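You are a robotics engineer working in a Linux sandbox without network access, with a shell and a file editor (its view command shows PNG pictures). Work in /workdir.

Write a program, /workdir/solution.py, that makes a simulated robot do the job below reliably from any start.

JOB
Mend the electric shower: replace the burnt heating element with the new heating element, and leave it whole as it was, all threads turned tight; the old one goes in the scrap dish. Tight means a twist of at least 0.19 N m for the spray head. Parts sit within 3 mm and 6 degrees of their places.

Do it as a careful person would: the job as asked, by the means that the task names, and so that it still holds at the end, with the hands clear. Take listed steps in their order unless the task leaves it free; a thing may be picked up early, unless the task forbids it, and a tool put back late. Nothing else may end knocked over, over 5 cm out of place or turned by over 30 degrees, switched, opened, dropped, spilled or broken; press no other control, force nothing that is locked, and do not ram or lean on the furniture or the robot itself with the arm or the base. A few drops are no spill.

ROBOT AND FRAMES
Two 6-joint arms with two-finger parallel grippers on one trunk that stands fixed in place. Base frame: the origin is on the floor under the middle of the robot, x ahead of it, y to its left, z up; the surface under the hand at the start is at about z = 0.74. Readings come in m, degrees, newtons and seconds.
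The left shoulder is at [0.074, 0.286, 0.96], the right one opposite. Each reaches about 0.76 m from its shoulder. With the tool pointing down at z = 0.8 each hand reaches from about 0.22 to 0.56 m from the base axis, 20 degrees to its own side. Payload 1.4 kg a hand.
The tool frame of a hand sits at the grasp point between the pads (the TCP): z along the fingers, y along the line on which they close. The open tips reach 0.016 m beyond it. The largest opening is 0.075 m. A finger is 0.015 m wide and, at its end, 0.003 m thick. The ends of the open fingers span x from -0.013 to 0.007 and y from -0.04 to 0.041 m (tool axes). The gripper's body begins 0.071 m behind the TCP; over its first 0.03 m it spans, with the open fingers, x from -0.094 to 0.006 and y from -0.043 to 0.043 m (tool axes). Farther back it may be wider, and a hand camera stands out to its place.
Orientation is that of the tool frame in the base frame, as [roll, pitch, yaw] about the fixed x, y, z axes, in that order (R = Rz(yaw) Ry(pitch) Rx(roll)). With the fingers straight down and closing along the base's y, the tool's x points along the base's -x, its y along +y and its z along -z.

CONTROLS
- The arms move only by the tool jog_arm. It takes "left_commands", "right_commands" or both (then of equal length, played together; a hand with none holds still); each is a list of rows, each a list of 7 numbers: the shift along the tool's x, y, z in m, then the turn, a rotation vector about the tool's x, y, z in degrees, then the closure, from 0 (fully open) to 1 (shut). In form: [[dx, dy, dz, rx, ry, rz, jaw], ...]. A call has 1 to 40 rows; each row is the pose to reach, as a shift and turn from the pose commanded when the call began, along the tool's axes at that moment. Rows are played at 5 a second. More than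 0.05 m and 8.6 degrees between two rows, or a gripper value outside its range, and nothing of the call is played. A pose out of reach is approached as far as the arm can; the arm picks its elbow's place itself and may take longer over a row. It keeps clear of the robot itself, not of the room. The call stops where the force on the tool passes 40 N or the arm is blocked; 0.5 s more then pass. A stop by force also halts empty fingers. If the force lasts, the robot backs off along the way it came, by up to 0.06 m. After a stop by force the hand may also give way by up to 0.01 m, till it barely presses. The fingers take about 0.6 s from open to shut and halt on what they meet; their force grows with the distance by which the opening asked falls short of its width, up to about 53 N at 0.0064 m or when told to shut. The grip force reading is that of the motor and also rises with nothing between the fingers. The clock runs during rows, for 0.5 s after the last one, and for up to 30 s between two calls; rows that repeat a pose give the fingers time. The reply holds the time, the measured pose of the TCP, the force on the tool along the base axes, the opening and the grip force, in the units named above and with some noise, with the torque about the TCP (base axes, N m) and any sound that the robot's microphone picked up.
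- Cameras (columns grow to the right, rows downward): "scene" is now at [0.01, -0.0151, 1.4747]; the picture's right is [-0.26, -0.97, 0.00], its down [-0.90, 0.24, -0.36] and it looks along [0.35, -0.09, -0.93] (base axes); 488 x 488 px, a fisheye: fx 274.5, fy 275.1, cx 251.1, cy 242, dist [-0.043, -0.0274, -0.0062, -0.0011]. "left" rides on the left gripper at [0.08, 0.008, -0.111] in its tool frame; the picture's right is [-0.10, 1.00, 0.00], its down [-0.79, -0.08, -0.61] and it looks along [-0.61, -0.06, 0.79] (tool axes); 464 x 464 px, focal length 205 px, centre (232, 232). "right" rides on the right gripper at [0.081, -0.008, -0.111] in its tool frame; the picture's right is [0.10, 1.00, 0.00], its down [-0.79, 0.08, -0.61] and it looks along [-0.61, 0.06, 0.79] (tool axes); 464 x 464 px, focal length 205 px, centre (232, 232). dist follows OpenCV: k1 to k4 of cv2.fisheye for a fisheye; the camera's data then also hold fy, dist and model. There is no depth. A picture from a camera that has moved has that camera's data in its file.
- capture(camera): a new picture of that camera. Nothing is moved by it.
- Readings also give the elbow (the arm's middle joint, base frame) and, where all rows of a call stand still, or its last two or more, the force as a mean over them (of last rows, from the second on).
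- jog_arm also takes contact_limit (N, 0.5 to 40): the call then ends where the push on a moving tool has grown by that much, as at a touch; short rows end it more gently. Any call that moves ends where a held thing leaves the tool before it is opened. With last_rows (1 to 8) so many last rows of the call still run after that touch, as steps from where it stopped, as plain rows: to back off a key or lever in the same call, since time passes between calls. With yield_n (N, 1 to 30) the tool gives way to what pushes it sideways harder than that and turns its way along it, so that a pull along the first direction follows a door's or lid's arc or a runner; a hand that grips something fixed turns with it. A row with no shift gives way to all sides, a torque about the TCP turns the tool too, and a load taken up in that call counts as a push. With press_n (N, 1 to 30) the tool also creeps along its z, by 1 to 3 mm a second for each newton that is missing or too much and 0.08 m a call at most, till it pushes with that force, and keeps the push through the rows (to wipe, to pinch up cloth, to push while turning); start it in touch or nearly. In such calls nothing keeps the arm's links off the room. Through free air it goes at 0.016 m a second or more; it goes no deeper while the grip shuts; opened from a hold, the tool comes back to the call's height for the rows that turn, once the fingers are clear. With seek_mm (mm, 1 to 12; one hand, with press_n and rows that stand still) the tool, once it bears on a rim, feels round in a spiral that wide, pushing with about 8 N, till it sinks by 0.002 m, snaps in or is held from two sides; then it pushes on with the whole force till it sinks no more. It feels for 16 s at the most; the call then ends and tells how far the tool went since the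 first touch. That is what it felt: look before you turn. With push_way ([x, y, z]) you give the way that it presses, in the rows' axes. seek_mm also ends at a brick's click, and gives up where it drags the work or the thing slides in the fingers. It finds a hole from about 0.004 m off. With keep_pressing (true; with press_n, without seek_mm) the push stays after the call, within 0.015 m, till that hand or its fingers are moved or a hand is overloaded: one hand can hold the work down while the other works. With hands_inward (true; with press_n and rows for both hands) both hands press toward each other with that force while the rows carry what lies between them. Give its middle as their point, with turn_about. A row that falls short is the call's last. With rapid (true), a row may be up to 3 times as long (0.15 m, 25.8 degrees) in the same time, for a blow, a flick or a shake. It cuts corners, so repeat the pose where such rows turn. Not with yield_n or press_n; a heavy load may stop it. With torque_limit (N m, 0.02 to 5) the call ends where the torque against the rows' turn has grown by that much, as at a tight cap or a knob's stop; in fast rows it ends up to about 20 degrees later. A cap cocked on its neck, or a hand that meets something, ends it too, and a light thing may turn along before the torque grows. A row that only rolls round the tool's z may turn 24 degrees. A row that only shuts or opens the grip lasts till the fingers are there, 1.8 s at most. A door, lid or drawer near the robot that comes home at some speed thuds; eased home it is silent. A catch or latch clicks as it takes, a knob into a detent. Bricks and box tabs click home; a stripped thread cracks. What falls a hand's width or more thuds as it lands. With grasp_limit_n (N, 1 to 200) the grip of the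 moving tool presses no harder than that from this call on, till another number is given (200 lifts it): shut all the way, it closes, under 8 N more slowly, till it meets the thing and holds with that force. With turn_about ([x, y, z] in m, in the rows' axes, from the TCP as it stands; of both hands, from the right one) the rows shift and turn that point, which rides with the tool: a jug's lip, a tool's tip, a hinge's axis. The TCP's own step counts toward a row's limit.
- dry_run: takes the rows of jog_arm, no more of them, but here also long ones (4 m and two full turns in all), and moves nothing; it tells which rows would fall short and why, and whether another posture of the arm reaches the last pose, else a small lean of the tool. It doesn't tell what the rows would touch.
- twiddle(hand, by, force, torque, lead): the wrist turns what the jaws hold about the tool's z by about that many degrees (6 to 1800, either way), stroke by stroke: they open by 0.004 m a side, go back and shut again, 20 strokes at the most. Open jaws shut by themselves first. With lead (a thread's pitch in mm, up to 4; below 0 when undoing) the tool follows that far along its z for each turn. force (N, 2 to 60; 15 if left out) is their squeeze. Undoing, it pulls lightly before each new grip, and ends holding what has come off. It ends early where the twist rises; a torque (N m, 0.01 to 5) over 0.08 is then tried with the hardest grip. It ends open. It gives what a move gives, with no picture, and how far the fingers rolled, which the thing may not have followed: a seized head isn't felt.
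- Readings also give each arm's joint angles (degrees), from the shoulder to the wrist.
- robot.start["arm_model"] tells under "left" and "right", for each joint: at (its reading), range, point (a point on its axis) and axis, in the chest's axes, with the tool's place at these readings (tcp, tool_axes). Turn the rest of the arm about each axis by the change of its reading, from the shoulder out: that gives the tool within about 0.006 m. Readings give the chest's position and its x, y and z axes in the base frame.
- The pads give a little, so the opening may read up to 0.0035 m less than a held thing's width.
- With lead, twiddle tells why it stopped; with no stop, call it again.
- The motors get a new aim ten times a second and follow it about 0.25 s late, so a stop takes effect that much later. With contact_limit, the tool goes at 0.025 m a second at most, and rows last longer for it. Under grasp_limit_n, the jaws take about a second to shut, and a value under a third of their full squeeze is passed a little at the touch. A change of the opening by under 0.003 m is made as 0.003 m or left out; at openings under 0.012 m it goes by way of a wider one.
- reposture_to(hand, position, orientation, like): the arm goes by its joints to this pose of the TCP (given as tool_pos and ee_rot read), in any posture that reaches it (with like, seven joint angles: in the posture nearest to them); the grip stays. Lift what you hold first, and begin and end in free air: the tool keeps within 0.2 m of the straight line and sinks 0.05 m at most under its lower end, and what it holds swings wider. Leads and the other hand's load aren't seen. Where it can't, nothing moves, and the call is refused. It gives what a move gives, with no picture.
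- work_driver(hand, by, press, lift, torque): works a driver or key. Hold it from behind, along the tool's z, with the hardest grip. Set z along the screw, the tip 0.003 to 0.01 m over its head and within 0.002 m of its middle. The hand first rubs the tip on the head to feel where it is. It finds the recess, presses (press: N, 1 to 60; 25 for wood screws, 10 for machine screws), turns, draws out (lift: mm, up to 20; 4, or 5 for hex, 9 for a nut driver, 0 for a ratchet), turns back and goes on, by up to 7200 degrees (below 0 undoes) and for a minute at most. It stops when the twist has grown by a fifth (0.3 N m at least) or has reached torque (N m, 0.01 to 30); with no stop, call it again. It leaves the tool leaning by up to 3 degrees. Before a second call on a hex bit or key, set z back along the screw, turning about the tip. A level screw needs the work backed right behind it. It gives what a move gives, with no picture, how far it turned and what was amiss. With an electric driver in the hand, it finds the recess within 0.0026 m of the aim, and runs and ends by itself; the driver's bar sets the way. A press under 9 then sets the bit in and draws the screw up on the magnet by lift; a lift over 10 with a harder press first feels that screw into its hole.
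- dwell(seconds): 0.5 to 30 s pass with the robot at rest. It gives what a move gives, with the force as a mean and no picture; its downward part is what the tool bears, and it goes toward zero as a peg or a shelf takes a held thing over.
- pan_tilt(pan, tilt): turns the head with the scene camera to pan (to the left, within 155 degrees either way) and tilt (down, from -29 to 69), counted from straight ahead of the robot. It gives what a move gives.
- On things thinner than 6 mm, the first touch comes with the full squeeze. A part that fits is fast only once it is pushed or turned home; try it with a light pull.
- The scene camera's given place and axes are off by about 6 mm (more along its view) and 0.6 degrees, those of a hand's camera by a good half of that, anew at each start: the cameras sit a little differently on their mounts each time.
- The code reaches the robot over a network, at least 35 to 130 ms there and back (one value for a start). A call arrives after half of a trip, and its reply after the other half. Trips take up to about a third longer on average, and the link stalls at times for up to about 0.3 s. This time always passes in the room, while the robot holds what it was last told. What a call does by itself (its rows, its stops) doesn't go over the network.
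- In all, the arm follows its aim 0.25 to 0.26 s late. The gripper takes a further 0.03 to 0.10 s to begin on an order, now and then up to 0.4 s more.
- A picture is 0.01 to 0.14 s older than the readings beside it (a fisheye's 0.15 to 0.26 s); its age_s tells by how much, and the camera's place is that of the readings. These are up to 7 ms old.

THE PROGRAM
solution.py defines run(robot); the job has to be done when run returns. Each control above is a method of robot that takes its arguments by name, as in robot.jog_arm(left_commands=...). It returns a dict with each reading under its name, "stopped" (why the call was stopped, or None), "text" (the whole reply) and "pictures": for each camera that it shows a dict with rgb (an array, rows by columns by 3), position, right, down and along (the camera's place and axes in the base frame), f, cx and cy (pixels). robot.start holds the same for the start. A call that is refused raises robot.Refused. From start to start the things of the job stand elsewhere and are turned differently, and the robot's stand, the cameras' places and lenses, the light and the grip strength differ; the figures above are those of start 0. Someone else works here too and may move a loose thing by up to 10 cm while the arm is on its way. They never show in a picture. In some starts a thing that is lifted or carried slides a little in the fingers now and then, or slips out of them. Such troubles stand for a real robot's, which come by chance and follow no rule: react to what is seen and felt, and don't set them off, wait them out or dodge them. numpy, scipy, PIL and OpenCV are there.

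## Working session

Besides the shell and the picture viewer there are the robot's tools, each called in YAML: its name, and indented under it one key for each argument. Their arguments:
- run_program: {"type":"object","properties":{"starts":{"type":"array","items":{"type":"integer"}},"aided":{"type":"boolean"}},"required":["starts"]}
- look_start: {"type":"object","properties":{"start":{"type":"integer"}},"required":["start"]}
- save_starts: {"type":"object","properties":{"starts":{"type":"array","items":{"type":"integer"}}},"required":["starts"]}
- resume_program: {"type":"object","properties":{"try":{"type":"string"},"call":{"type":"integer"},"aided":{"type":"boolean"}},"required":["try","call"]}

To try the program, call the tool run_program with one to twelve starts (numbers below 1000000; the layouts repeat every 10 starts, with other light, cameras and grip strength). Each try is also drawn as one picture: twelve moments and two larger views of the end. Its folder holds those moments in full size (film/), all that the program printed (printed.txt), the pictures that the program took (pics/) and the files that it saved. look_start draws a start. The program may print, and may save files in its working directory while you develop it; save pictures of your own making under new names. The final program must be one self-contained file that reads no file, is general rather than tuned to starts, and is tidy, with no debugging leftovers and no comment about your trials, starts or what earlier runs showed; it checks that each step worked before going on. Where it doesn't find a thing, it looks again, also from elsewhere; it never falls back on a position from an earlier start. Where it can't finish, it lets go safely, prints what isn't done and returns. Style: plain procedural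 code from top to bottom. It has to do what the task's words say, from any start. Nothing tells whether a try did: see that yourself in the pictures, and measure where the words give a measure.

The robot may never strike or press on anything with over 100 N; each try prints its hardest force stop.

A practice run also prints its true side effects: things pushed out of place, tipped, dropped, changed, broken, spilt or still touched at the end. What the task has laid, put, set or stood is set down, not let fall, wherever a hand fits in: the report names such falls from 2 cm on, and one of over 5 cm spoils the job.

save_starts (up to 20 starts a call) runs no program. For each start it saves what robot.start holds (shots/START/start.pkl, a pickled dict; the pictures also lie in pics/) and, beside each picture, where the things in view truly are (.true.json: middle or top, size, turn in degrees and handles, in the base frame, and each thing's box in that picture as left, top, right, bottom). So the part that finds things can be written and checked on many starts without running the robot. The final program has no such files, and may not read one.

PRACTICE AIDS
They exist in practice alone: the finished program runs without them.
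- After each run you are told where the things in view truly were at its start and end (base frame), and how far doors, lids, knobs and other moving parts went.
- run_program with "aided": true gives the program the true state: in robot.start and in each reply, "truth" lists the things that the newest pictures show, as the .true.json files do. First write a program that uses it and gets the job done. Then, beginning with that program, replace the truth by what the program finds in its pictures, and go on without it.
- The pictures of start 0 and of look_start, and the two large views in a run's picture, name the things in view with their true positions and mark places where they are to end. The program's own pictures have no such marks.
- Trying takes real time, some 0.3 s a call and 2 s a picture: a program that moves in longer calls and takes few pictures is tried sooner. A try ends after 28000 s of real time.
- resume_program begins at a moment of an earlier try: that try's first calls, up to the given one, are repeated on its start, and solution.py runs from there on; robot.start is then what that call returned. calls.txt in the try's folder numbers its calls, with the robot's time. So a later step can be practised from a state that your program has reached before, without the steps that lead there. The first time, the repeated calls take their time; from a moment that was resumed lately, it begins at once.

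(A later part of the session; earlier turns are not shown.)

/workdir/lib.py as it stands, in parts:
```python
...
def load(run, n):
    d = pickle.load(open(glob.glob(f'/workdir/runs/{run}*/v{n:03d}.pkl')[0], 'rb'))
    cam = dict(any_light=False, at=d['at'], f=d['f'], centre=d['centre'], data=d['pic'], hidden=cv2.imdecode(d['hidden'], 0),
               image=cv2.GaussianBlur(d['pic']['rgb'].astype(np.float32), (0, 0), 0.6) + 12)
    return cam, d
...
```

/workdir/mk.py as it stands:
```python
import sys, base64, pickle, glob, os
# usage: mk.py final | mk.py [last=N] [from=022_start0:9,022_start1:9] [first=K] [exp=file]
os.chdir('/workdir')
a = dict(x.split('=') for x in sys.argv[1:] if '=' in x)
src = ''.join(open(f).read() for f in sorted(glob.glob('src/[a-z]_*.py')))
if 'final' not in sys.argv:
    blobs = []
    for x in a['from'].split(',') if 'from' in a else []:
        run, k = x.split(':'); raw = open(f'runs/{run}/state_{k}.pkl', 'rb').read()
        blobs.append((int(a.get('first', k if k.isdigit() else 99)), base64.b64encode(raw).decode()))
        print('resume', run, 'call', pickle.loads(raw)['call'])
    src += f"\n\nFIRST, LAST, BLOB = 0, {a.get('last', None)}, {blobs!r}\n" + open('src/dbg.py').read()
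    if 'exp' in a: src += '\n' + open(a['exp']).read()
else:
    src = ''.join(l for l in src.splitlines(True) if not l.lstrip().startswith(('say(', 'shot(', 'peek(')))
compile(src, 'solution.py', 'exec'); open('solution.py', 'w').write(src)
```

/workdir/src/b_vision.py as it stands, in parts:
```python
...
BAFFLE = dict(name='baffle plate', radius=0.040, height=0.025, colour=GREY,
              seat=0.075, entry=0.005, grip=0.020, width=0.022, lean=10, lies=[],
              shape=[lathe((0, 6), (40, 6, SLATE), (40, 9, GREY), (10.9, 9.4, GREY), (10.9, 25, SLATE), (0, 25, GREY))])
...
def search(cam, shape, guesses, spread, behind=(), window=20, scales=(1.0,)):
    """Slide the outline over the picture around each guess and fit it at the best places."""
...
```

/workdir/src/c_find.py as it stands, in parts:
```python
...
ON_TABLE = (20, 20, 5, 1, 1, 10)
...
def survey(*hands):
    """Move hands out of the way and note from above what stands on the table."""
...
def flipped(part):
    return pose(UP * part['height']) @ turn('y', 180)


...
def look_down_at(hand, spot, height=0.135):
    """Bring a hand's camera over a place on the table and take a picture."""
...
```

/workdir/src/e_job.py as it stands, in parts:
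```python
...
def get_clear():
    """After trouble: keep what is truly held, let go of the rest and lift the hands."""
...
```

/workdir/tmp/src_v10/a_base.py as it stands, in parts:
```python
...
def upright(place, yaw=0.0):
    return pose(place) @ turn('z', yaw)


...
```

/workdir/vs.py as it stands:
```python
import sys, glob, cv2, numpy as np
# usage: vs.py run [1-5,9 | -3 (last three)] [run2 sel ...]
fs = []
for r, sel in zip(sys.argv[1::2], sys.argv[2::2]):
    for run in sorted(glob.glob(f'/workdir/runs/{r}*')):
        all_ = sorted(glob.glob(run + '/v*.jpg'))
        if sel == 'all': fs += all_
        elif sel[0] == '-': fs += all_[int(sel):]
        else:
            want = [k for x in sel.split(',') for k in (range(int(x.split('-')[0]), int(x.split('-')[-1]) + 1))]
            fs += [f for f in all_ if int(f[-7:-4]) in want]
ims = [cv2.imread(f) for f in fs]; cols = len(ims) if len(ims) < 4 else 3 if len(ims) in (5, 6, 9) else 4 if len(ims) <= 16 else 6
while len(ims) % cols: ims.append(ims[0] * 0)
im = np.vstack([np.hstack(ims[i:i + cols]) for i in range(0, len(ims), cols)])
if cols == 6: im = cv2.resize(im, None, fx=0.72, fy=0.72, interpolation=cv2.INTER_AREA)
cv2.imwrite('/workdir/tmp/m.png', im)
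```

```bash
cd /workdir && sed -n '/^== 6 /,/^== 7r3/p' runs/076_start220/log.txt | cut -c1-190 | sed -n 8,46p; for r in runs/076*; do grep -E '^v[0-9]+ g/bring_closer/see_shower' $r/log.txt | tail -1 | cut -c1-110; done
```

```text
  #204 t300 hold_pipe/grip/jaws l n1 p[354.5  37.5 752.4] lag[-1.1  0.2  0.6][0.2 0.1 0. ] F[-1.7, 0.5, -0.3] T[-0.02, -0.04, -0.06] w0.026 
  #205 t301 pull_out/grip_seated/jaws r n1 p[ 441.4 -185.2  822.9] lag[ 0.2  0.3 -3.8][-0.2  0.1  0.1] F[-0.1, 0.7, -0.6] T[0.01, -0.03, -0.03] w0.0488 
  #206 t304 pull_out/grip_seated/travel r n10 p[375.  -30.8 860. ] lag[0.7 1.  3.2][ 0.3 -0.1  0.4] F[0.9, -0.4, 0.5] T[0.0, 0.06, 0.04] w0.0488 
v38 pull_out/grip_seated/see_shower share 0.78 [379.3 -41.8 741.5] yaw102.6 tilt[-0.2 -0.4]
  #208 t306 pull_out/grip_seated/settle r n3 p[372.9 -28.5 832. ] lag[0.1 2.6 3.5][0.1 0.1 0.5] F[1.8, 1.6, -0.1] T[-0.04, 0.06, 0.01] w0.0488 
  #209 t307 pull_out/grip_seated/settle r n2 p[372.8 -32.8 826. ] lag[0.  0.4 0.3][0.1 0.1 0.3] F[2.2, 2.1, 0.4] T[-0.02, 0.03, -0.03] w0.0488 
  #210 t308 pull_out/grip_seated/settle r n2 p[372.5 -31.1 827.9] lag[-0.3  0.8  0.2][ 0.2 -0.1  0.5] F[2.3, 2.3, 0.7] T[-0.03, 0.04, 0.07] w0.0488 
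  #211 t309 g/pull_out/grip_seated r n2 p[373.8 -31.3 810.5] lag[0.7 0.6 2.7][ 0.4 -0.3  0.3] F[-1.4, -0.2, 0.0] T[0.0, 0.03, -0.01] w0.0488 
  #212 t310 close_on/grip/jaws r n1 p[373.3 -30.6 809.7] lag[0.2 1.3 1.9][ 0.3 -0.1  0.1] F[-0.8, -1.1, 2.3] T[0.05, -0.06, 0.04] w0.0239 
  #214 t311 g/pull_out l n3 p[354.9  39.9 751.4] lag[ 26.5 -25.9  28.4][-6.  -6.5 -1.4] F[0.2, -1.3, 3.6] T[-0.23, 0.08, 0.03] w0.026 
  #214 t311 g/pull_out r n3 p[374.2 -32.5 811. ] lag[ -9.2   3.8 -15.4][0.5 2.3 0.4] F[-2.0, 1.2, -5.6] T[-0.05, -0.15, 0.04] w0.0239 
  #216 t312 g/pull_out l n2 p[354.5  41.  750. ] lag[ 41.  -39.7  39.1][-9.2 -9.7 -2.2] F[0.8, -4.1, 7.0] T[-0.03, 0.02, -0.02] w0.026 
  #216 t312 g/pull_out r n2 p[375.  -32.7 812.1] lag[-13.3   6.1 -23.7][0.4 3.1 0.6] F[0.6, 5.7, -10.0] T[-0.33, -0.12, 0.0] w0.0239 
  #218 t314 g/pull_out l n2 p[353.8  40.7 749.2] lag[ 55.9 -55.2  48.9][-12.7 -12.7  -2.9] F[0.6, -3.6, 9.3] T[-0.1, -0.15, -0.09] w0.026 
  #218 t314 g/pull_out r n2 p[374.7 -34.4 812.6] lag[-18.3   7.1 -32.7][0.2 4.3 0.7] F[-0.6, 4.8, -12.1] T[-0.35, -0.11, 0.05] w0.0239 
  #220 t315 g/pull_out l n2 p[352.9  41.5 747.9] lag[ 71.3 -69.8  56.5][-16.  -15.9  -3.6] F[3.0, -4.9, 12.2] T[-0.15, -0.04, 0.02] w0.026 
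  #220 t315 g/pull_out r n2 p[376.1 -35.7 814. ] lag[-21.4   8.7 -40.9][-0.1  5.2  1. ] F[-1.3, 5.4, -17.0] T[-0.45, -0.1, -0.02] w0.0239 
  #222 t316 g/pull_out l n2 p[356.1  37.4 749.4] lag[ 91.2 -89.4  65.1][-20.7 -20.   -4.5] F[1.0, 0.2, 0.8] T[0.08, 0.01, -0.02] w0.026 heard: pop stopped in row 2 (right hand): the held thi
  #222 t316 g/pull_out r n2 p[407.4 -39.  872.2] lag[5.7 8.5 7.6][ 2.8 -1.2 -0.2] F[-0.4, -0.1, -0.4] T[-0.02, 0.04, 0.0] w0.0 heard: pop stopped in row 2 (right hand): the held thing left t
  #223 t318 g/pull_out l n7 p[349.6  44.5 749.2] lag[-6.5  7.1 -8.2][2.1 1.8 0.4] F[-0.3, 0.7, -0.1] T[0.04, 0.04, -0.02] w0.026 
  #223 t318 g/pull_out r n7 p[ 405.2 -162.7  878.6] lag[-1.4 -2.4 -1.3][-0.9  0.2 -0.3] F[3.5, 2.1, -0.5] T[-0.05, 0.02, -0.02] w0.0 
  #224 t320 pull_out/watch_shower/jaws l n1 p[349.   45.3 749.8] lag[-7.1  7.9 -7.6][2.2 1.8 0.6] F[0.8, -1.1, -0.2] T[0.01, 0.03, -0.02] w0.0749 
  #225 t322 pull_out/watch_shower/travel l n8 p[339.3 110.4 868.2] lag[-1.6  3.2 -0.7][2.3 1.1 0.8] F[0.5, -0.2, 0.6] T[0.04, 0.02, 0.0] w0.0749 
  #226 t323 g/pull_out/renew_aim l n0 p[340.6 107.5 867.9] lag[-0.3  0.3 -1. ][0.6 0.4 0.3] F[0.6, -0.5, -0.3] T[0.04, 0.02, -0.01] w0.0749 
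  #227 t324 g/pull_out/renew_aim r n0 p[ 406.3 -160.5  879.8] lag[-0.3 -0.2 -0.1][-0.   0.2 -0.2] F[1.7, 0.3, 0.5] T[-0.07, 0.02, -0.06] w0.0 
== 7 call 227 t=323.5 electric  [0.365, -0.018, 0.77] y-77.0 t0 [0.74, 0.8] | new heati [0.512, -0.335, 0.771] y-67.0 t0 [0.747, 0.796] | heating c [0.444, -0.187, 0.768] y-68.0 t0 [0.74, 0.
SHOVE [-39.3 -30.9   0. ]
  #228 t324 shove/get_clear/relax l n1 p[339.4 107.4 868.1] lag[-1.1 -0.1 -1.7][ 0.   0.2 -0. ] F[-1.0, -0.2, -1.0] T[0.0, -0.01, 0.0] w0.0749 
  #228 t324 shove/get_clear/relax r n1 p[ 405.7 -160.6  879.7] lag[-0.6 -0.1 -2.1][-0.2  0.2 -0. ] F[-1.2, 0.0, 0.2] T[-0.03, -0.05, -0.01] w0.0 
  #229 t325 shove/get_clear/jaws r n1 p[ 406.  -160.4  880.5] lag[-0.3  0.1 -1.3][-0.2  0.2 -0. ] F[0.0, 0.5, -0.4] T[0.0, 0.01, -0.01] w0.0239 
  #230 t326 g/shove/get_clear r n3 p[ 400.7 -163.   907.9] lag[-0.3 -1.  -3.6][-0.2  0.4 -0. ] F[0.0, -0.8, -1.7] T[0.0, -0.02, 0.0] w0.0239 
  #231 t327 shove/get_clear/jaws l n1 p[339.5 107.4 868.1] lag[-1.  -0.1 -1.7][ 0.   0.2 -0. ] F[0.2, 0.0, -0.8] T[-0.06, 0.01, -0.01] w0.0749 
  #232 t328 g/shove/get_clear l n3 p[334.1 126.2 889.3] lag[-1.4  0.1 -3.4][0.4 0.3 0.2] F[0.4, -0.8, -0.4] T[0.01, -0.02, 0.03] w0.0749 
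  #234 t329 shove/get_clear/lift r n1 p[ 400.7 -162.9  907.8] lag[-0.3 -0.9 -3.7][-0.2  0.4 -0. ] F[1.0, 0.3, -1.0] T[-0.02, -0.03, -0.01] w0.0239 
  #236 t330 shove/get_clear/lift l n1 p[334.5 126.5 892.7] lag[-1.   0.4 -3.5][0.5 0.2 0.3] F[0.2, -0.8, -0.4] T[-0.01, -0.01, 0.04] w0.0749 
  #237 t332 slide_back/rest/travel r n8 p[ 255.3 -380.8  980.5] lag[-0.4  0.7 -2.6][ 0.1  0.5 -0.3] F[1.0, 0.1, -0.7] T[-0.04, -0.01, -0.02] w0.0239 
  #238 t333 hold_pipe/watch_shower/jaws l n1 p[334.5 126.4 892.6] lag[-1.   0.3 -3.6][0.5 0.2 0.3] F[0.2, -1.6, -0.6] T[-0.01, 0.01, -0.04] w0.0749 
  #239 t334 hold_pipe/watch_shower/travel l n2 p[341.2 107.5 871.2] lag[0.3 0.3 2.3][-0.2 -0.2  0.2] F[-0.3, -0.1, 1.3] T[0.03, 0.09, 0.02] w0.0749 
v39 slide_back/hold_pipe/see_shower share 0.66 [374.4 -42.7 738. ] yaw101.3 tilt[-0.3  0.2]
v13 g/bring_closer/see_shower share 0.81 [379.7 -41.3 739.6] yaw104.0 tilt[-0.  -0.5]
v14 g/bring_closer/see_shower share 0.82 [382.  -43.3 739.7] yaw105.5 tilt[-0.4 -0.1]
v13 g/bring_closer/see_shower share 0.84 [379.7 -41.5 739.5] yaw105.7 tilt[-0.1 -0.2]
v13 g/bring_closer/see_shower share 0.89 [380.6 -41.5 738. ] yaw99.0 tilt[-0.1  0. ]
v14 g/bring_closer/see_shower share 0.90 [381.5 -42.9 738.4] yaw99.4 tilt[-0.2  0. ]
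v14 g/bring_closer/see_shower share 0.73 [376.6 -42.4 739.1] yaw99.3 tilt[ 0.1 -0.5]
v13 g/bring_closer/see_shower share 0.83 [370.6 -45.7 737. ] yaw105.1 tilt[0.1 0.2]
v14 g/bring_closer/see_shower share 0.87 [381.3 -42.  738.6] yaw104.8 tilt[ 0.1 -0. ]
```

```bash
cd /workdir && cat > tmp/t6.py <<'EOF'
from lib import *
for run,ns in (('076_start220',(38,39,40,41,44,47,51)),):
  for n in ns:
    cam,d=load(run,n)
    print(run,n,d['tag'],[(t['centre'],t['tilt']) for t in d['truth'] if t['name'].startswith(('electric','burnt')) and 'centre' in t])
EOF
python3 - < tmp/t6.py; grep -n 'heard' runs/076_start220/log.txt | sed 's/lag.*w0/ w0/' | cut -c1-250; python3 vs.py 076_start220 39-50
```

```text
076_start220 38 pull_out/grip_seated/see_shower [([0.369, -0.019, 0.77], 0), ([0.374, -0.036, 0.791], 0)]
076_start220 39 slide_back/hold_pipe/see_shower [([0.365, -0.018, 0.77], 0), ([0.391, -0.029, 0.785], 75)]
076_start220 40 shove/slide_back/see_shower [([0.335, -0.047, 0.77], 0), ([0.362, -0.056, 0.785], 75)]
076_start220 41 locate/see_near/see_loose [([0.335, -0.047, 0.77], 0), ([0.362, -0.056, 0.785], 75)]
076_start220 44 scrap/pick_up/see_loose [([0.335, -0.047, 0.77], 0), ([0.362, -0.056, 0.785], 75)]
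076_start220 47 pick_up/locate/look_on_shower [([0.335, -0.047, 0.77], 0), ([0.362, -0.056, 0.785], 75)]
076_start220 51 scrap/pick_up/see_loose [([0.335, -0.047, 0.77], 0), ([0.362, -0.056, 0.785], 75)]
207:  #187 t282 g/take_off_chamber/pull_out l n2 p[354.   41.4 743.3]  w0.0256 heard: pop
208:  #187 t282 g/take_off_chamber/pull_out r n2 p[381.8 -38.2 853.8]  w0.0488 heard: pop
243:  #222 t316 g/pull_out l n2 p[356.1  37.4 749.4]  w0.026 heard: pop stopped in row 2 (right hand): the held thing left the tool; the commanded pose is now the measured one
244:  #222 t316 g/pull_out r n2 p[407.4 -39.  872.2]  w0.0 heard: pop stopped in row 2 (right hand): the held thing left the tool; the commanded pose is now the measured one
379:  #341 t452 give_up/rest/travel r n12 p[ 255.2 -380.4  981.9]  w0.0726 heard: thud, thud stops so far: 1, the hardest at 42 N
```

View /workdir/tmp/m.png

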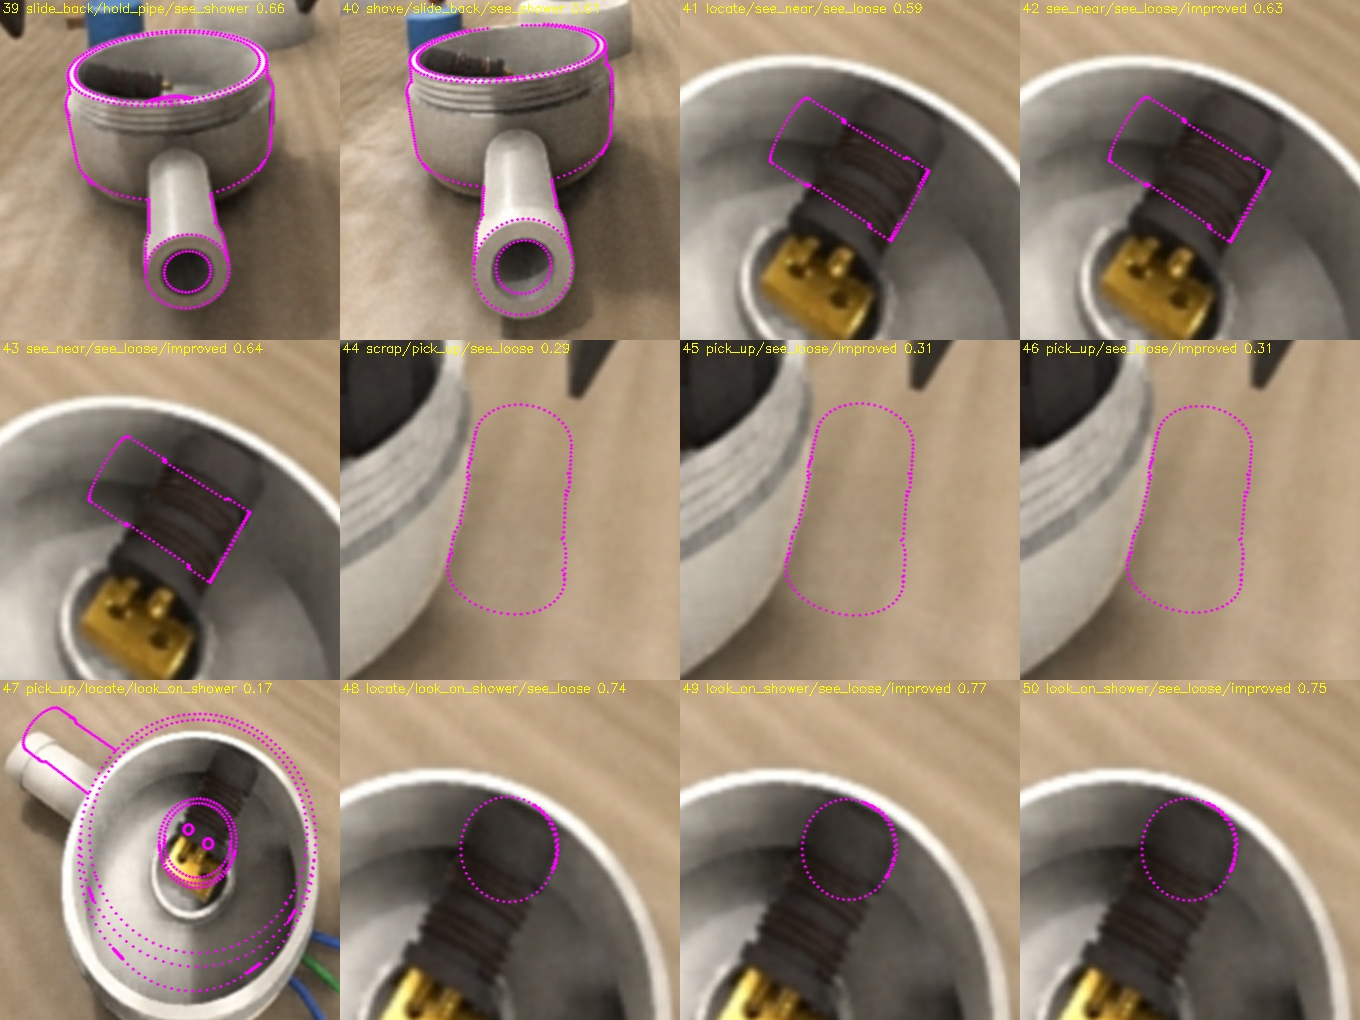

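```bash
cd /workdir && cat > trk.py <<'EOF'
# when did things move? usage: trk.py RUN name...
import sys,glob,pickle,numpy as np
last={}
for f in sorted(glob.glob(f'runs/{sys.argv[1]}*/v*.pkl')):
    d=pickle.load(open(f,'rb'))
    for t in d['truth'] or []:
        if 'centre' in t and t['name'].startswith(tuple(sys.argv[2:])):
            c=np.array(t['centre'])
            if t['name'] not in last or np.linalg.norm(c-last[t['name']][0])>0.008: print(f[-8:-4],d['tag'],t['name'],t['centre'],t['yaw'],t['tilt'],'last still at',last.get(t['name'],(0,0))[1]); last[t['name']]=[c,f[-8:-4]]
            last[t['name']][1]=f[-8:-4]
EOF
python3 trk.py 076_start228 baffle electric | tail -14; python3 trk.py 076_start221 baffle scrap electric | tail -28;  python3 trk.py 076_start224 scrap electric | tail -8
```

```text
v113 fetch/pick_up/see_held baffle plate [0.369, -0.414, 0.782] -110.0 1 last still at v112
v114 set_in/see_both/see_shower baffle plate [0.398, -0.039, 0.853] -72.0 1 last still at v113
v116 seek_shower/spot_shower baffle plate [0.266, -0.377, 0.962] -89.0 10 last still at v115
v118 slide_back/see_shower electric shower [0.398, -0.014, 0.77] -72.0 0 last still at v117
v119 set_in/see_both/see_shower baffle plate [0.403, -0.038, 0.852] -72.0 2 last still at v118
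v121 set_in/see_both/see_shower baffle plate [0.401, -0.032, 0.845] -71.0 2 last still at v120
v123 set_in/see_both/see_shower baffle plate [0.402, -0.032, 0.828] -71.0 1 last still at v122
v127 shove/slide_back/see_shower electric shower [0.468, -0.078, 0.77] -73.0 0 last still at v126
v127 shove/slide_back/see_shower baffle plate [0.473, -0.095, 0.828] -71.0 0 last still at v126
v138 slide_back/hold_pipe/see_shower baffle plate [0.407, -0.255, 0.752] 27.0 180 last still at v137
v139 slide_back/see_shower electric shower [0.396, -0.015, 0.77] -73.0 0 last still at v138
v146 shove/slide_back/see_shower electric shower [0.38, 0.027, 0.77] -68.0 0 last still at v145
v152 shove/slide_back/see_shower electric shower [0.321, -0.078, 0.77] -71.0 0 last still at v151
v161 put_back/carry_shower/see_shower electric shower [0.496, -0.029, 0.77] -104.0 0 last still at v160
v033 pull_out/hold_pipe/see_shower baffle plate [0.461, -0.181, 0.752] -71.0 0 last still at v032
v039 shove/slide_back/see_shower electric shower [0.401, 0.028, 0.77] -77.0 0 last still at v038
v071 shove/slide_back/see_shower electric shower [0.383, 0.025, 0.77] -79.0 0 last still at v070
v080 slide_back/hold_pipe/see_shower electric shower [0.376, 0.033, 0.77] -81.0 0 last still at v079
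v081 slide_back/see_shower electric shower [0.401, -0.015, 0.77] -72.0 0 last still at v080
v105 set_in/see_both/see_shower electric shower [0.401, -0.026, 0.77] -72.0 0 last still at v104
v113 shove/slide_back/see_shower electric shower [0.454, 0.059, 0.77] -69.0 0 last still at v112
v117 fetch/pick_up/see_held baffle plate [0.456, -0.182, 0.782] -71.0 1 last still at v116
v118 set_in/see_both/see_shower baffle plate [0.407, -0.046, 0.864] -72.0 0 last still at v117
v120 seek_shower/spot_shower baffle plate [0.263, -0.378, 0.963] -88.0 10 last still at v119
v122 slide_back/see_shower electric shower [0.4, -0.015, 0.77] -63.0 0 last still at v121
v122 slide_back/see_shower scrap dish [0.42, 0.114, 0.752] -76.0 0 last still at v121
v124 set_in/see_both/see_shower baffle plate [0.405, -0.036, 0.852] -66.0 2 last still at v123
v126 set_in/see_both/see_shower baffle plate [0.404, -0.028, 0.847] -61.0 0 last still at v125
v128 set_in/see_both/see_shower baffle plate [0.407, -0.032, 0.828] -61.0 1 last still at v127
v132 shove/slide_back/see_shower electric shower [0.313, 0.026, 0.77] -73.0 0 last still at v131
v132 shove/slide_back/see_shower baffle plate [0.318, 0.009, 0.828] -73.0 0 last still at v131
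v132 shove/slide_back/see_shower scrap dish [0.34, 0.156, 0.752] -73.0 0 last still at v131
v140 slide_back/hold_pipe/see_shower electric shower [0.309, -0.009, 0.77] -76.0 0 last still at v139
v140 slide_back/hold_pipe/see_shower baffle plate [0.215, -0.091, 0.752] 112.0 180 last still at v139
v142 slide_back/see_shower electric shower [0.396, -0.018, 0.77] -76.0 0 last still at v141
v142 slide_back/see_shower scrap dish [0.421, 0.144, 0.752] -74.0 0 last still at v141
v149 shove/slide_back/see_shower electric shower [0.355, -0.008, 0.77] -68.0 0 last still at v148
v149 shove/slide_back/see_shower scrap dish [0.4, 0.146, 0.752] -84.0 0 last still at v148
v156 slide_back/see_shower electric shower [0.394, -0.027, 0.77] -74.0 0 last still at v155
v161 shove/slide_back/see_shower electric shower [0.337, 0.054, 0.77] -74.0 0 last still at v160
v161 shove/slide_back/see_shower scrap dish [0.369, 0.211, 0.752] -98.0 0 last still at v160
v170 put_back/carry_shower/see_shower electric shower [0.494, -0.134, 0.77] -96.0 0 last still at v169
v101 set_in/see_both/see_shower electric shower [0.409, 0.177, 0.77] -35.0 0 last still at v100
v101 set_in/see_both/see_shower scrap dish [0.496, 0.264, 0.752] -117.0 0 last still at v100
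v104 slide_back/see_shower electric shower [0.389, -0.023, 0.77] -75.0 0 last still at v103
v113 shove/slide_back/see_shower electric shower [0.429, -0.031, 0.77] -71.0 0 last still at v112
v135 shove/slide_back/see_shower electric shower [0.362, 0.066, 0.77] -83.0 0 last still at v134
v145 slide_back/see_shower electric shower [0.39, -0.03, 0.77] -75.0 0 last still at v144
v152 shove/slide_back/see_shower electric shower [0.48, -0.008, 0.77] -80.0 0 last still at v151
v161 put_back/carry_shower/see_shower electric shower [0.51, -0.069, 0.77] -107.0 0 last still at v160
```

```bash
cd /workdir && c() { sed 's/lag\[\([^]]*\)\]\[[^]]*\]/lag[\1]/; s/ T\[[^]]*\]//' | cut -c1-150; }; sed -n '/^v131 /,/^v138 /p' runs/076_start228/log.txt | c | head -24; echo; sed -n '/^v136 /,/^v140 /p' runs/076_start221/log.txt | c | head -12; echo;  sed -n '/^v99 /,/^v102 /p' runs/076_start224/log.txt | c; echo; sed -n '/^v121 /,/^v122 /p' runs/076_start221/log.txt | c; python3 vs.py 076_start221 121-122 >/dev/null
```

```text
v131 fetch/pick_up/see_held share 0.78 [ 303.7 -275.9  768.8] yaw97.6 tilt[0.9 0.2]
   lean -0.08794790887525829 61.63799300992529
  #540 t709 fit_part/hook_on_head/carry r n10 p[ 449.9 -181.6  891.8] lag[-1.6 -2.4 -1.1] F[-3.6, -0.8, -1.6] w0.0559 stops so far: 1, the hardest at 
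  #541 t710 hook_on_head/watch_shower/jaws l n1 p[252.4 344.4 980.8] lag[ 0.6 -2.8 -2. ] F[0.4, 0.5, 0.5] w0.075 stops so far: 1, the hardest at 40 N
  #542 t714 hook_on_head/watch_shower/travel l n15 p[360.2 107.4 875.2] lag[ 3.2 -2.4  4.7] F[-0.6, 0.9, 0.7] w0.075 stops so far: 1, the hardest at 4
v132 fit_part/hook_on_head/see_shower share 0.26 [424.8 -54.1 750.4] yaw103.9 tilt[-2.7 -0.3]
v133 fit_part/hook_on_head/see_shower share 0.65 [ 453.7 -104.4  735.8] yaw106.1 tilt[ 0.7 -0.1]
  #544 t718 fit_part/hook_on_head/carry r n10 p[469.4 -95.9 885.4] lag[ 0.7 -1.9 -0.4] F[-5.2, -1.9, -2.6] w0.0559 stops so far: 1, the hardest at 40 
v134 fit_part/hook_on_head/see_offered share 0.73 [ 447.  -111.3  808.6] yaw106.4 tilt[1.1 0.3]
  #546 t719 fit_part/hook_on_head/settle r n2 p[471.8 -74.  882.3] lag[ 0.3  1.3 -1.5] F[1.8, 0.6, 0.8] w0.0559 stops so far: 1, the hardest at 40 N
  #547 t720 fit_part/hook_on_head/settle r n2 p[470.9 -75.8 879.6] lag[-0.4  0.5 -5.5] F[2.8, 1.9, -1.0] w0.0559 stops so far: 1, the hardest at 40 N
  #548 t722 g/fit_part/hook_on_head r n5 p[469.6 -75.2 872.1] lag[-2.3  0.4  3.6] F[0.9, 0.1, 3.1] w0.0556 stops so far: 1, the hardest at 40 N
  #549 t725 g/fit_part/hook_on_head r n15 p[474.6 -93.2 869.3] lag[-4.2  4.4  6.5] F[-0.7, 0.8, 4.5] w0.0556 stops so far: 1, the hardest at 40 N
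  #550 t727 g/fit_part/hook_on_head r n4 p[472.7 -89.7 868.4] lag[-4.   1.8 12.3] F[-4.8, -1.9, 4.0] w0.0556 stops so far: 1, the hardest at 40 N
  #551 t728 g/fit_part/hook_on_head r n2 p[474.3 -89.  873.7] lag[-2.3  1.   5.3] F[3.9, 2.0, 0.1] w0.0556 stops so far: 1, the hardest at 40 N
v135 fit_part/hook_on_head/see_offered share 0.70 [ 455.4 -106.6  795.4] yaw106.2 tilt[-1.5 -1.5]
   hook [-2.4 -0.3 13.6] yaw0.1 tilt[-0.9  2.5] tool [ 1.   1.5 14.6]
   truth: electric  [0.47, -0.078, 0.77] y-77.0 t0 [0.74, 0.8] | baffle pl [0.473, -0.096, 0.828] y-72.0 t0 [0.815, 0.84] | spray hea [0.474, -0.096, 
  #555 t729 fit_part/hook_on_head/lift r n3 p[476.9 -88.8 898.4] lag[0.8 1.4 0.1] F[-4.1, -1.9, -1.7] w0.0556 stops so far: 1, the hardest at 40 N
  #556 t733 fit_part/hook_on_head/carry r n14 p[ 514.5 -252.4  890. ] lag[-1.3  0.8  1. ] F[-5.2, -0.9, -0.9] w0.0556 stops so far: 1, the hardest at 
  #557 t734 hook_on_head/watch_shower/jaws l n1 p[360.2 107.5 874.9] lag[ 3.2 -2.3  4.4] F[1.5, 0.9, 0.3] w0.075 stops so far: 1, the hardest at 40 N
  #558 t735 hook_on_head/watch_shower/travel l n5 p[432.7  42.4 865.8] lag[ 2.  -2.2  3.9] F[-3.2, 1.0, 0.2] w0.075 stops so far: 1, the hardest at 40
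v136 fit_part/hook_on_head/see_shower share 0.70 [ 455.3 -107.9  741.1] yaw101.4 tilt[0.3 0.1]
  #560 t739 fit_part/hook_on_head/carry r n14 p[469.2 -97.9 892. ] lag[-0.  -0.8  0.9] F[-3.5, -1.8, -1.6] w0.0556 stops so far: 1, the hardest at 40 

v136 fetch/pick_up/see_held share 0.71 [ 308.  -268.   769.5] yaw97.5 tilt[0.5 0.4]
   lean -0.15373756462006596 61.198219093890486
  #589 t757 fit_part/hook_on_head/carry r n11 p[ 475.7 -165.7  894.7] lag[-0.1  2.7 -0.2] F[-5.1, -1.8, -2.3] w0.0555 stops so far: 2, the hardest at 
  #590 t758 hook_on_head/watch_shower/jaws l n1 p[260.6 345.2 983. ] lag[-0.4 -1.4 -1.1] F[-0.3, -0.3, 0.0] w0.075 stops so far: 2, the hardest at 57 
  #591 t762 hook_on_head/watch_shower/travel l n14 p[342.9 101.3 876.8] lag[ 0.6 -0.1  1.6] F[-1.6, 0.7, 0.9] w0.075 stops so far: 2, the hardest at 5
v137 fit_part/hook_on_head/see_shower share 0.17 [360.2 -18.8 736.1] yaw118.2 tilt[-1.  -1.9]
v138 fit_part/hook_on_head/see_shower share 0.65 [297.9   9.2 736.7] yaw106.5 tilt[0.5 0.3]
  #593 t767 fit_part/hook_on_head/carry r n19 p[310.3  19.4 889.3] lag[-0.5  0.3  2. ] F[3.1, 2.5, -0.1] w0.0555 stops so far: 2, the hardest at 57 N
v139 fit_part/hook_on_head/see_offered share 0.59 [299.    6.2 804.6] yaw107.3 tilt[0.5 1. ]
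  #595 t768 fit_part/hook_on_head/settle r n3 p[309.5  19.  888. ] lag[  4.6 -17.1  -4.1] F[0.3, -0.1, -0.4] w0.0555 right hand out of reach, approach
TROUBLE put on the spray head a move was stopped: out of reach
  #596 t769 get_clear/relax l n1 p[338.1 108.  870.8] lag[-0.4  0.8 -2.5] F[1.2, -0.4, -0.2] w0.075 stops so far: 2, the hardest at 57 N

v99 set_in/see_both/see_shower share 0.73 [412.2 161.4 734.8] yaw144.3 tilt[ 1.1 -0.5]
v100 set_in/see_both/see_held share 0.74 [413.9 121.9 794.4] yaw142.5 tilt[1.4 0.6]
   set_in heating chamber 5 [-23.2  31.3  35. ] yaw-1.8 tilt[ 0.4 -1.1] below rim 0.0
  #411 t578 g/fit_part/set_in r n9 p[419.  138.7 845.6] lag[ 63.1   5.8 100.9] F[0.6, -8.6, 23.1] w0.049 
  #412 t580 g/fit_part/set_in r n4 p[417.9 138.1 839.9] lag[ 63.9  10.5 115. ] F[-0.6, -7.3, 28.2] w0.049 
v101 set_in/see_both/see_shower share 0.73 [407.  174.  733.5] yaw145.7 tilt[ 1.5 -0.3]
v102 set_in/see_both/see_held share 0.74 [409.7 135.6 792.5] yaw143.4 tilt[1.6 0.3]

v121 slide_back/hold_pipe/see_shower share 0.70 [439.5  34.5 736.4] yaw110.7 tilt[ 1.  -0.5]
  #525 t671 slide_back/hold_pipe/jaws l n1 p[429.3 190.6 868.8] lag[ 0.8 -0.   2.4] F[-0.1, 0.8, 0.5] w0.0552 stops so far: 2, the hardest at 57 N
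  #526 t673 slide_back/hold_pipe/settle l n7 p[431.9 125.4 777.6] lag[ 6.1 -1.3  6.1] F[-0.1, -0.2, 1.3] w0.0552 stops so far: 2, the hardest at 57 N
  #527 t674 slide_back/hold_pipe/settle l n2 p[430.7 124.8 777.3] lag[ 9.7 -2.9 10.7] F[-1.1, 0.6, 2.8] w0.0552 stops so far: 2, the hardest at 57 N
  #528 t675 slide_back/hold_pipe/settle l n2 p[431.8 123.4 776.8] lag[14.8 -5.8 14.8] F[-1.0, 0.1, 4.7] w0.0552 stops so far: 2, the hardest at 57 N
  #529 t676 slide_back/hold_pipe/settle l n2 p[431.3 123.6 776.6] lag[19.1 -8.2 18.9] F[-1.2, 0.8, 5.1] w0.0552 stops so far: 2, the hardest at 57 N
  #530 t677 slide_back/hold_pipe/settle l n2 p[431.1 123.9 776.5] lag[ 23.3 -10.3  22.9] F[0.5, 0.8, 5.8] w0.0552 stops so far: 2, the hardest at 57 N
  #531 t677 slide_back/hold_pipe l n1 p[422.3 129.6 757.1] lag[19.7 -7.2 15.9] F[0.2, 0.6, 4.7] w0.0552 stops so far: 2, the hardest at 57 N
  #532 t683 hold_pipe/grip/jaws l n1 p[422.4 130.  757.4] lag[19.8 -6.8 16.2] F[-1.7, 0.2, 3.1] w0.0282 stops so far: 2, the hardest at 57 N
  #533 t686 slide_back l n11 p[380.4  57.9 758.3] lag[25.9 -7.1 17.1] F[1.7, 2.0, 2.1] w0.0282 stops so far: 2, the hardest at 57 N
  #534 t687 slide_back/let_go/jaws l n1 p[375.3  55.6 757.7] lag[20.8 -9.4 16.5] F[0.7, -0.3, 1.7] w0.0521 stops so far: 2, the hardest at 57 N
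  #536 t688 slide_back/lift l n6 p[354.9  65.  833.9] lag[-1.   0.7 -2.7] F[0.5, 0.8, -1.4] w0.0521 stops so far: 2, the hardest at 57 N
v122 slide_back/see_shower share 0.54 [386.5 -32.8 739.5] yaw112.6 tilt[ 0.7 -0.9]
```

```bash
cd /workdir && c() { sed 's/lag\[\([^]]*\)\]\[[^]]*\]/lag[\1]/; s/ T\[[^]]*\]//' | cut -c1-135; }; for r in 228 221 222 223; do grep -m1 -B9 'TROUBLE fit the heating' runs/076_start$r/log.txt | c; echo; done
```

```text
v96 set_in/see_both/see_held share 0.79 [359.5 -60.1 841.2] yaw104.7 tilt[-0.  -0.4]
  #389 t524 g/fit_part/set_in r n7 p[ 374.6 -100.7  851.7] lag[ 6.1 19.  16.2] F[1.0, 2.1, 8.1] w0.0489 
v97 set_in/see_both/see_shower share 0.74 [ 355.8 -146.8  738.8] yaw98.3 tilt[0.2 0.4]
v98 set_in/see_both/see_held share 0.81 [ 361.8 -108.9  796.6] yaw100.9 tilt[-0.2 -4.1]
  #391 t525 fit_part/set_in/settle r n2 p[ 379.4 -112.5  851. ] lag[ 9.2 22.6 22.7] F[-1.4, 1.2, 11.8] w0.0489 
  #392 t526 fit_part/set_in/settle r n3 p[ 378.9 -113.6  849.5] lag[16.2 39.7 39.4] F[-2.9, 2.4, 20.6] w0.0489 
  #393 t528 fit_part/set_in/settle r n3 p[ 377.7 -115.3  845.6] lag[22.1 55.3 52.4] F[-4.2, 2.7, 26.0] w0.0489 
  #394 t528 fit_part/set_in/settle r n2 p[ 376.5 -116.8  841.4] lag[27.2 69.8 62.1] F[-8.1, 4.9, 31.8] w0.0489 
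  #395 t530 fit_part/set_in/settle r n2 p[ 376.7 -105.1  852.2] lag[32.7 96.4 83.3] F[-0.6, 1.4, 1.2] w0.0489 stops so far: 1, the hard
TROUBLE fit the heating chamber a move was stopped: stopped in row 2 (right hand): the force on the tool passed its limit at 40 N (the 

  #360 t478 fit_part/set_in/carry r n26 p[402.7  17.7 899.9] lag[-0.2  0.5  2. ] F[-1.2, -0.8, -1.3] w0.049 
v76 set_in/see_both/see_shower share 0.73 [367.8  14.7 741.5] yaw101.3 tilt[-0.4 -0.5]
v77 set_in/see_both/see_held share 0.72 [389.8  10.8 842.7] yaw102.9 tilt[-0.1  0.6]
  #362 t480 g/fit_part/set_in r n5 p[389.2  18.5 871.5] lag[ 8.4 -3.5 31.5] F[1.9, -0.7, 13.9] w0.049 
v78 set_in/see_both/see_shower share 0.71 [364.8  16.2 740. ] yaw101.2 tilt[-0.  -0.5]
v79 set_in/see_both/see_held share 0.68 [380.   12.9 812.4] yaw101.5 tilt[-2.5 -2.2]
  #364 t482 fit_part/set_in/settle r n2 p[388.1  19.5 871. ] lag[11.8 -4.4 37.3] F[0.1, -1.2, 11.8] w0.049 
  #365 t483 fit_part/set_in/settle r n3 p[390.8  22.5 867.3] lag[23.9 -4.9 63.5] F[0.3, -5.5, 23.6] w0.049 
  #366 t485 fit_part/set_in/settle r n3 p[394.8  35.5 831.6] lag[39.6  7.  54.7] F[0.2, 0.1, 2.6] w0.0477 stops so far: 1, the hardest 
TROUBLE fit the heating chamber a move was stopped: stopped in row 3 (right hand): the force on the tool passed its limit at 57 N (the 

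  #362 t499 fetch/pick_up/jaws r n1 p[ 252.4 -378.3  982.7] lag[ 1.3  2.3 -0.5] F[-0.5, 0.5, -0.6] w0.072 
  #363 t502 fetch/pick_up/travel r n11 p[ 437.1 -190.6  834.6] lag[-0.2 -1.2  2.3] F[1.9, 0.6, 0.5] w0.072 
v74 fetch/pick_up/see_loose share 0.87 [ 455.4 -163.1  738.3] yaw105.6 tilt[ 0.4 -0.1]
v75 pick_up/see_loose/improved share 0.87 [ 455.4 -163.1  738.3] yaw105.6 tilt[ 0.4 -0.1]
v76 pick_up/see_loose/improved share 0.87 [ 455.4 -163.1  738.2] yaw105.6 tilt[ 0.5 -0.1]
  #365 t504 fetch/pick_up/settle r n4 p[ 451.1 -156.5  811.3] lag[-1.  -0.7  5.1] F[-2.9, -0.8, 2.2] w0.072 
  #366 t505 fetch/pick_up/settle r n2 p[ 452.4 -156.5  811.2] lag[-0.5 -1.2  9. ] F[-4.4, -2.0, 3.4] w0.072 
  #367 t506 fit_part/fetch/pick_up r n1 p[ 452.3 -155.1  810.6] lag[-0.4  0.  27. ] F[-2.7, -2.0, 11.8] w0.0717 
  #368 t507 close_on/grip/jaws r n1 p[ 457.3 -146.3  811.3] lag[ 4.6  8.8 27.7] F[-2.9, -0.1, 11.2] w0.0 
TROUBLE fit the heating chamber the fingers missed the heating chamber

  #345 t473 fetch/pick_up/jaws r n1 p[ 252.6 -386.   983.4] lag[0.2 1.  1.5] F[-0.1, -0.2, -0.8] w0.0718 
  #346 t476 fetch/pick_up/travel r n9 p[ 460.8 -374.8  835.7] lag[-0.6 -0.2  3.7] F[1.2, -0.8, 1.0] w0.0718 
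v72 fetch/pick_up/see_loose share 0.10 [ 455.3 -393.4  742.1] yaw80.6 tilt[-0.1  0. ]
v73 pick_up/see_loose/improved share 0.91 [ 458.6 -407.1  738.4] yaw80.4 tilt[0.4 0.5]
v74 pick_up/see_loose/improved share 0.91 [ 458.6 -407.1  738.4] yaw80.4 tilt[0.5 0.5]
  #348 t477 fetch/pick_up/settle r n4 p[ 457.  -413.9  812.9] lag[-2.7  1.9  6.6] F[-1.5, -0.5, 1.4] w0.0718 
  #349 t478 fetch/pick_up/settle r n2 p[ 459.5 -415.   812.5] lag[-2.3  2.4 11.6] F[-1.8, 0.8, 2.9] w0.0718 
  #350 t479 fit_part/fetch/pick_up r n1 p[ 459.8 -415.4  810.8] lag[-2.1  2.4 29.1] F[-2.0, 1.7, 13.6] w0.0716 
  #351 t480 close_on/grip/jaws r n1 p[ 465.6 -425.4  811.8] lag[ 3.7 -7.6 30.1] F[-2.5, 0.1, 11.2] w0.0 
TROUBLE fit the heating chamber the fingers missed the heating chamber
```

```bash
cd /workdir && cat > tmp/x12.py <<'EOF'
def experiment():
    get_clear(); survey('left','right')
    for h in (0.135, 0.07):
        cam = look_down_at('right', np.array([0.41,-0.255,0.74]), h)
        search(cam, BAFFLE['shape'], [upright((0.41,-0.255,0.74))@flipped(BAFFLE)], ON_TABLE)
EOF
python3 mk.py from=076_start228:end exp=tmp/x12.py
```

```text
resume 076_start228 call 734
```

resume_program:
  try: "076_start228"
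  call: 734
  aided: true

```text
start 228: the program ran to its end; ended at 1000 s after 16 calls; force stops 1, the hardest at 40 N; side effects: none; picture: runs/077_start228/film.png
truly, at the start (base frame, m): electric shower middle [0.503, -0.029, 0.77], turned -105.0 degrees; new heating element middle [0.361, -0.157, 0.752], turned -30.0 degrees; spray head middle [0.498, -0.047, 0.822], turned -105.0 degrees; scrap dish top [0.479, 0.195, 0.744], turned -90.0 degrees; card holder middle [0.501, -0.256, 0.747], turned -87.0 degrees; scrap dish middle [0.479, 0.195, 0.752], turned -90.0 degrees
truly, at the end (base frame, m): electric shower middle [0.496, -0.029, 0.77], turned -104.0 degrees; baffle plate middle [0.407, -0.255, 0.752], turned 27.0 degrees; new heating element middle [0.491, -0.046, 0.791], turned -104.0 degrees; spray head middle [0.491, -0.046, 0.822], turned -32.0 degrees; burnt heating element middle [0.483, 0.203, 0.757], turned -69.0 degrees; scrap dish top [0.479, 0.195, 0.744], turned -90.0 degrees; card holder middle [0.501, -0.256, 0.747], turned -87.0 degrees; scrap dish middle [0.479, 0.195, 0.752], turned -90.0 degrees; leaflet middle [0.822, -0.037, 0.873], turned -93.0 degrees; kitchen light switch middle [0.85, -0.369, 0.9], slid to -0.0 (shut 0.0, open 0.004)
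truly, parts that move: kitchen light switch slides from 0 (shut) to 4 (open) mm: -0 at the start, -0 to -0 on the way, -0 at the end
The shower is mended.
```

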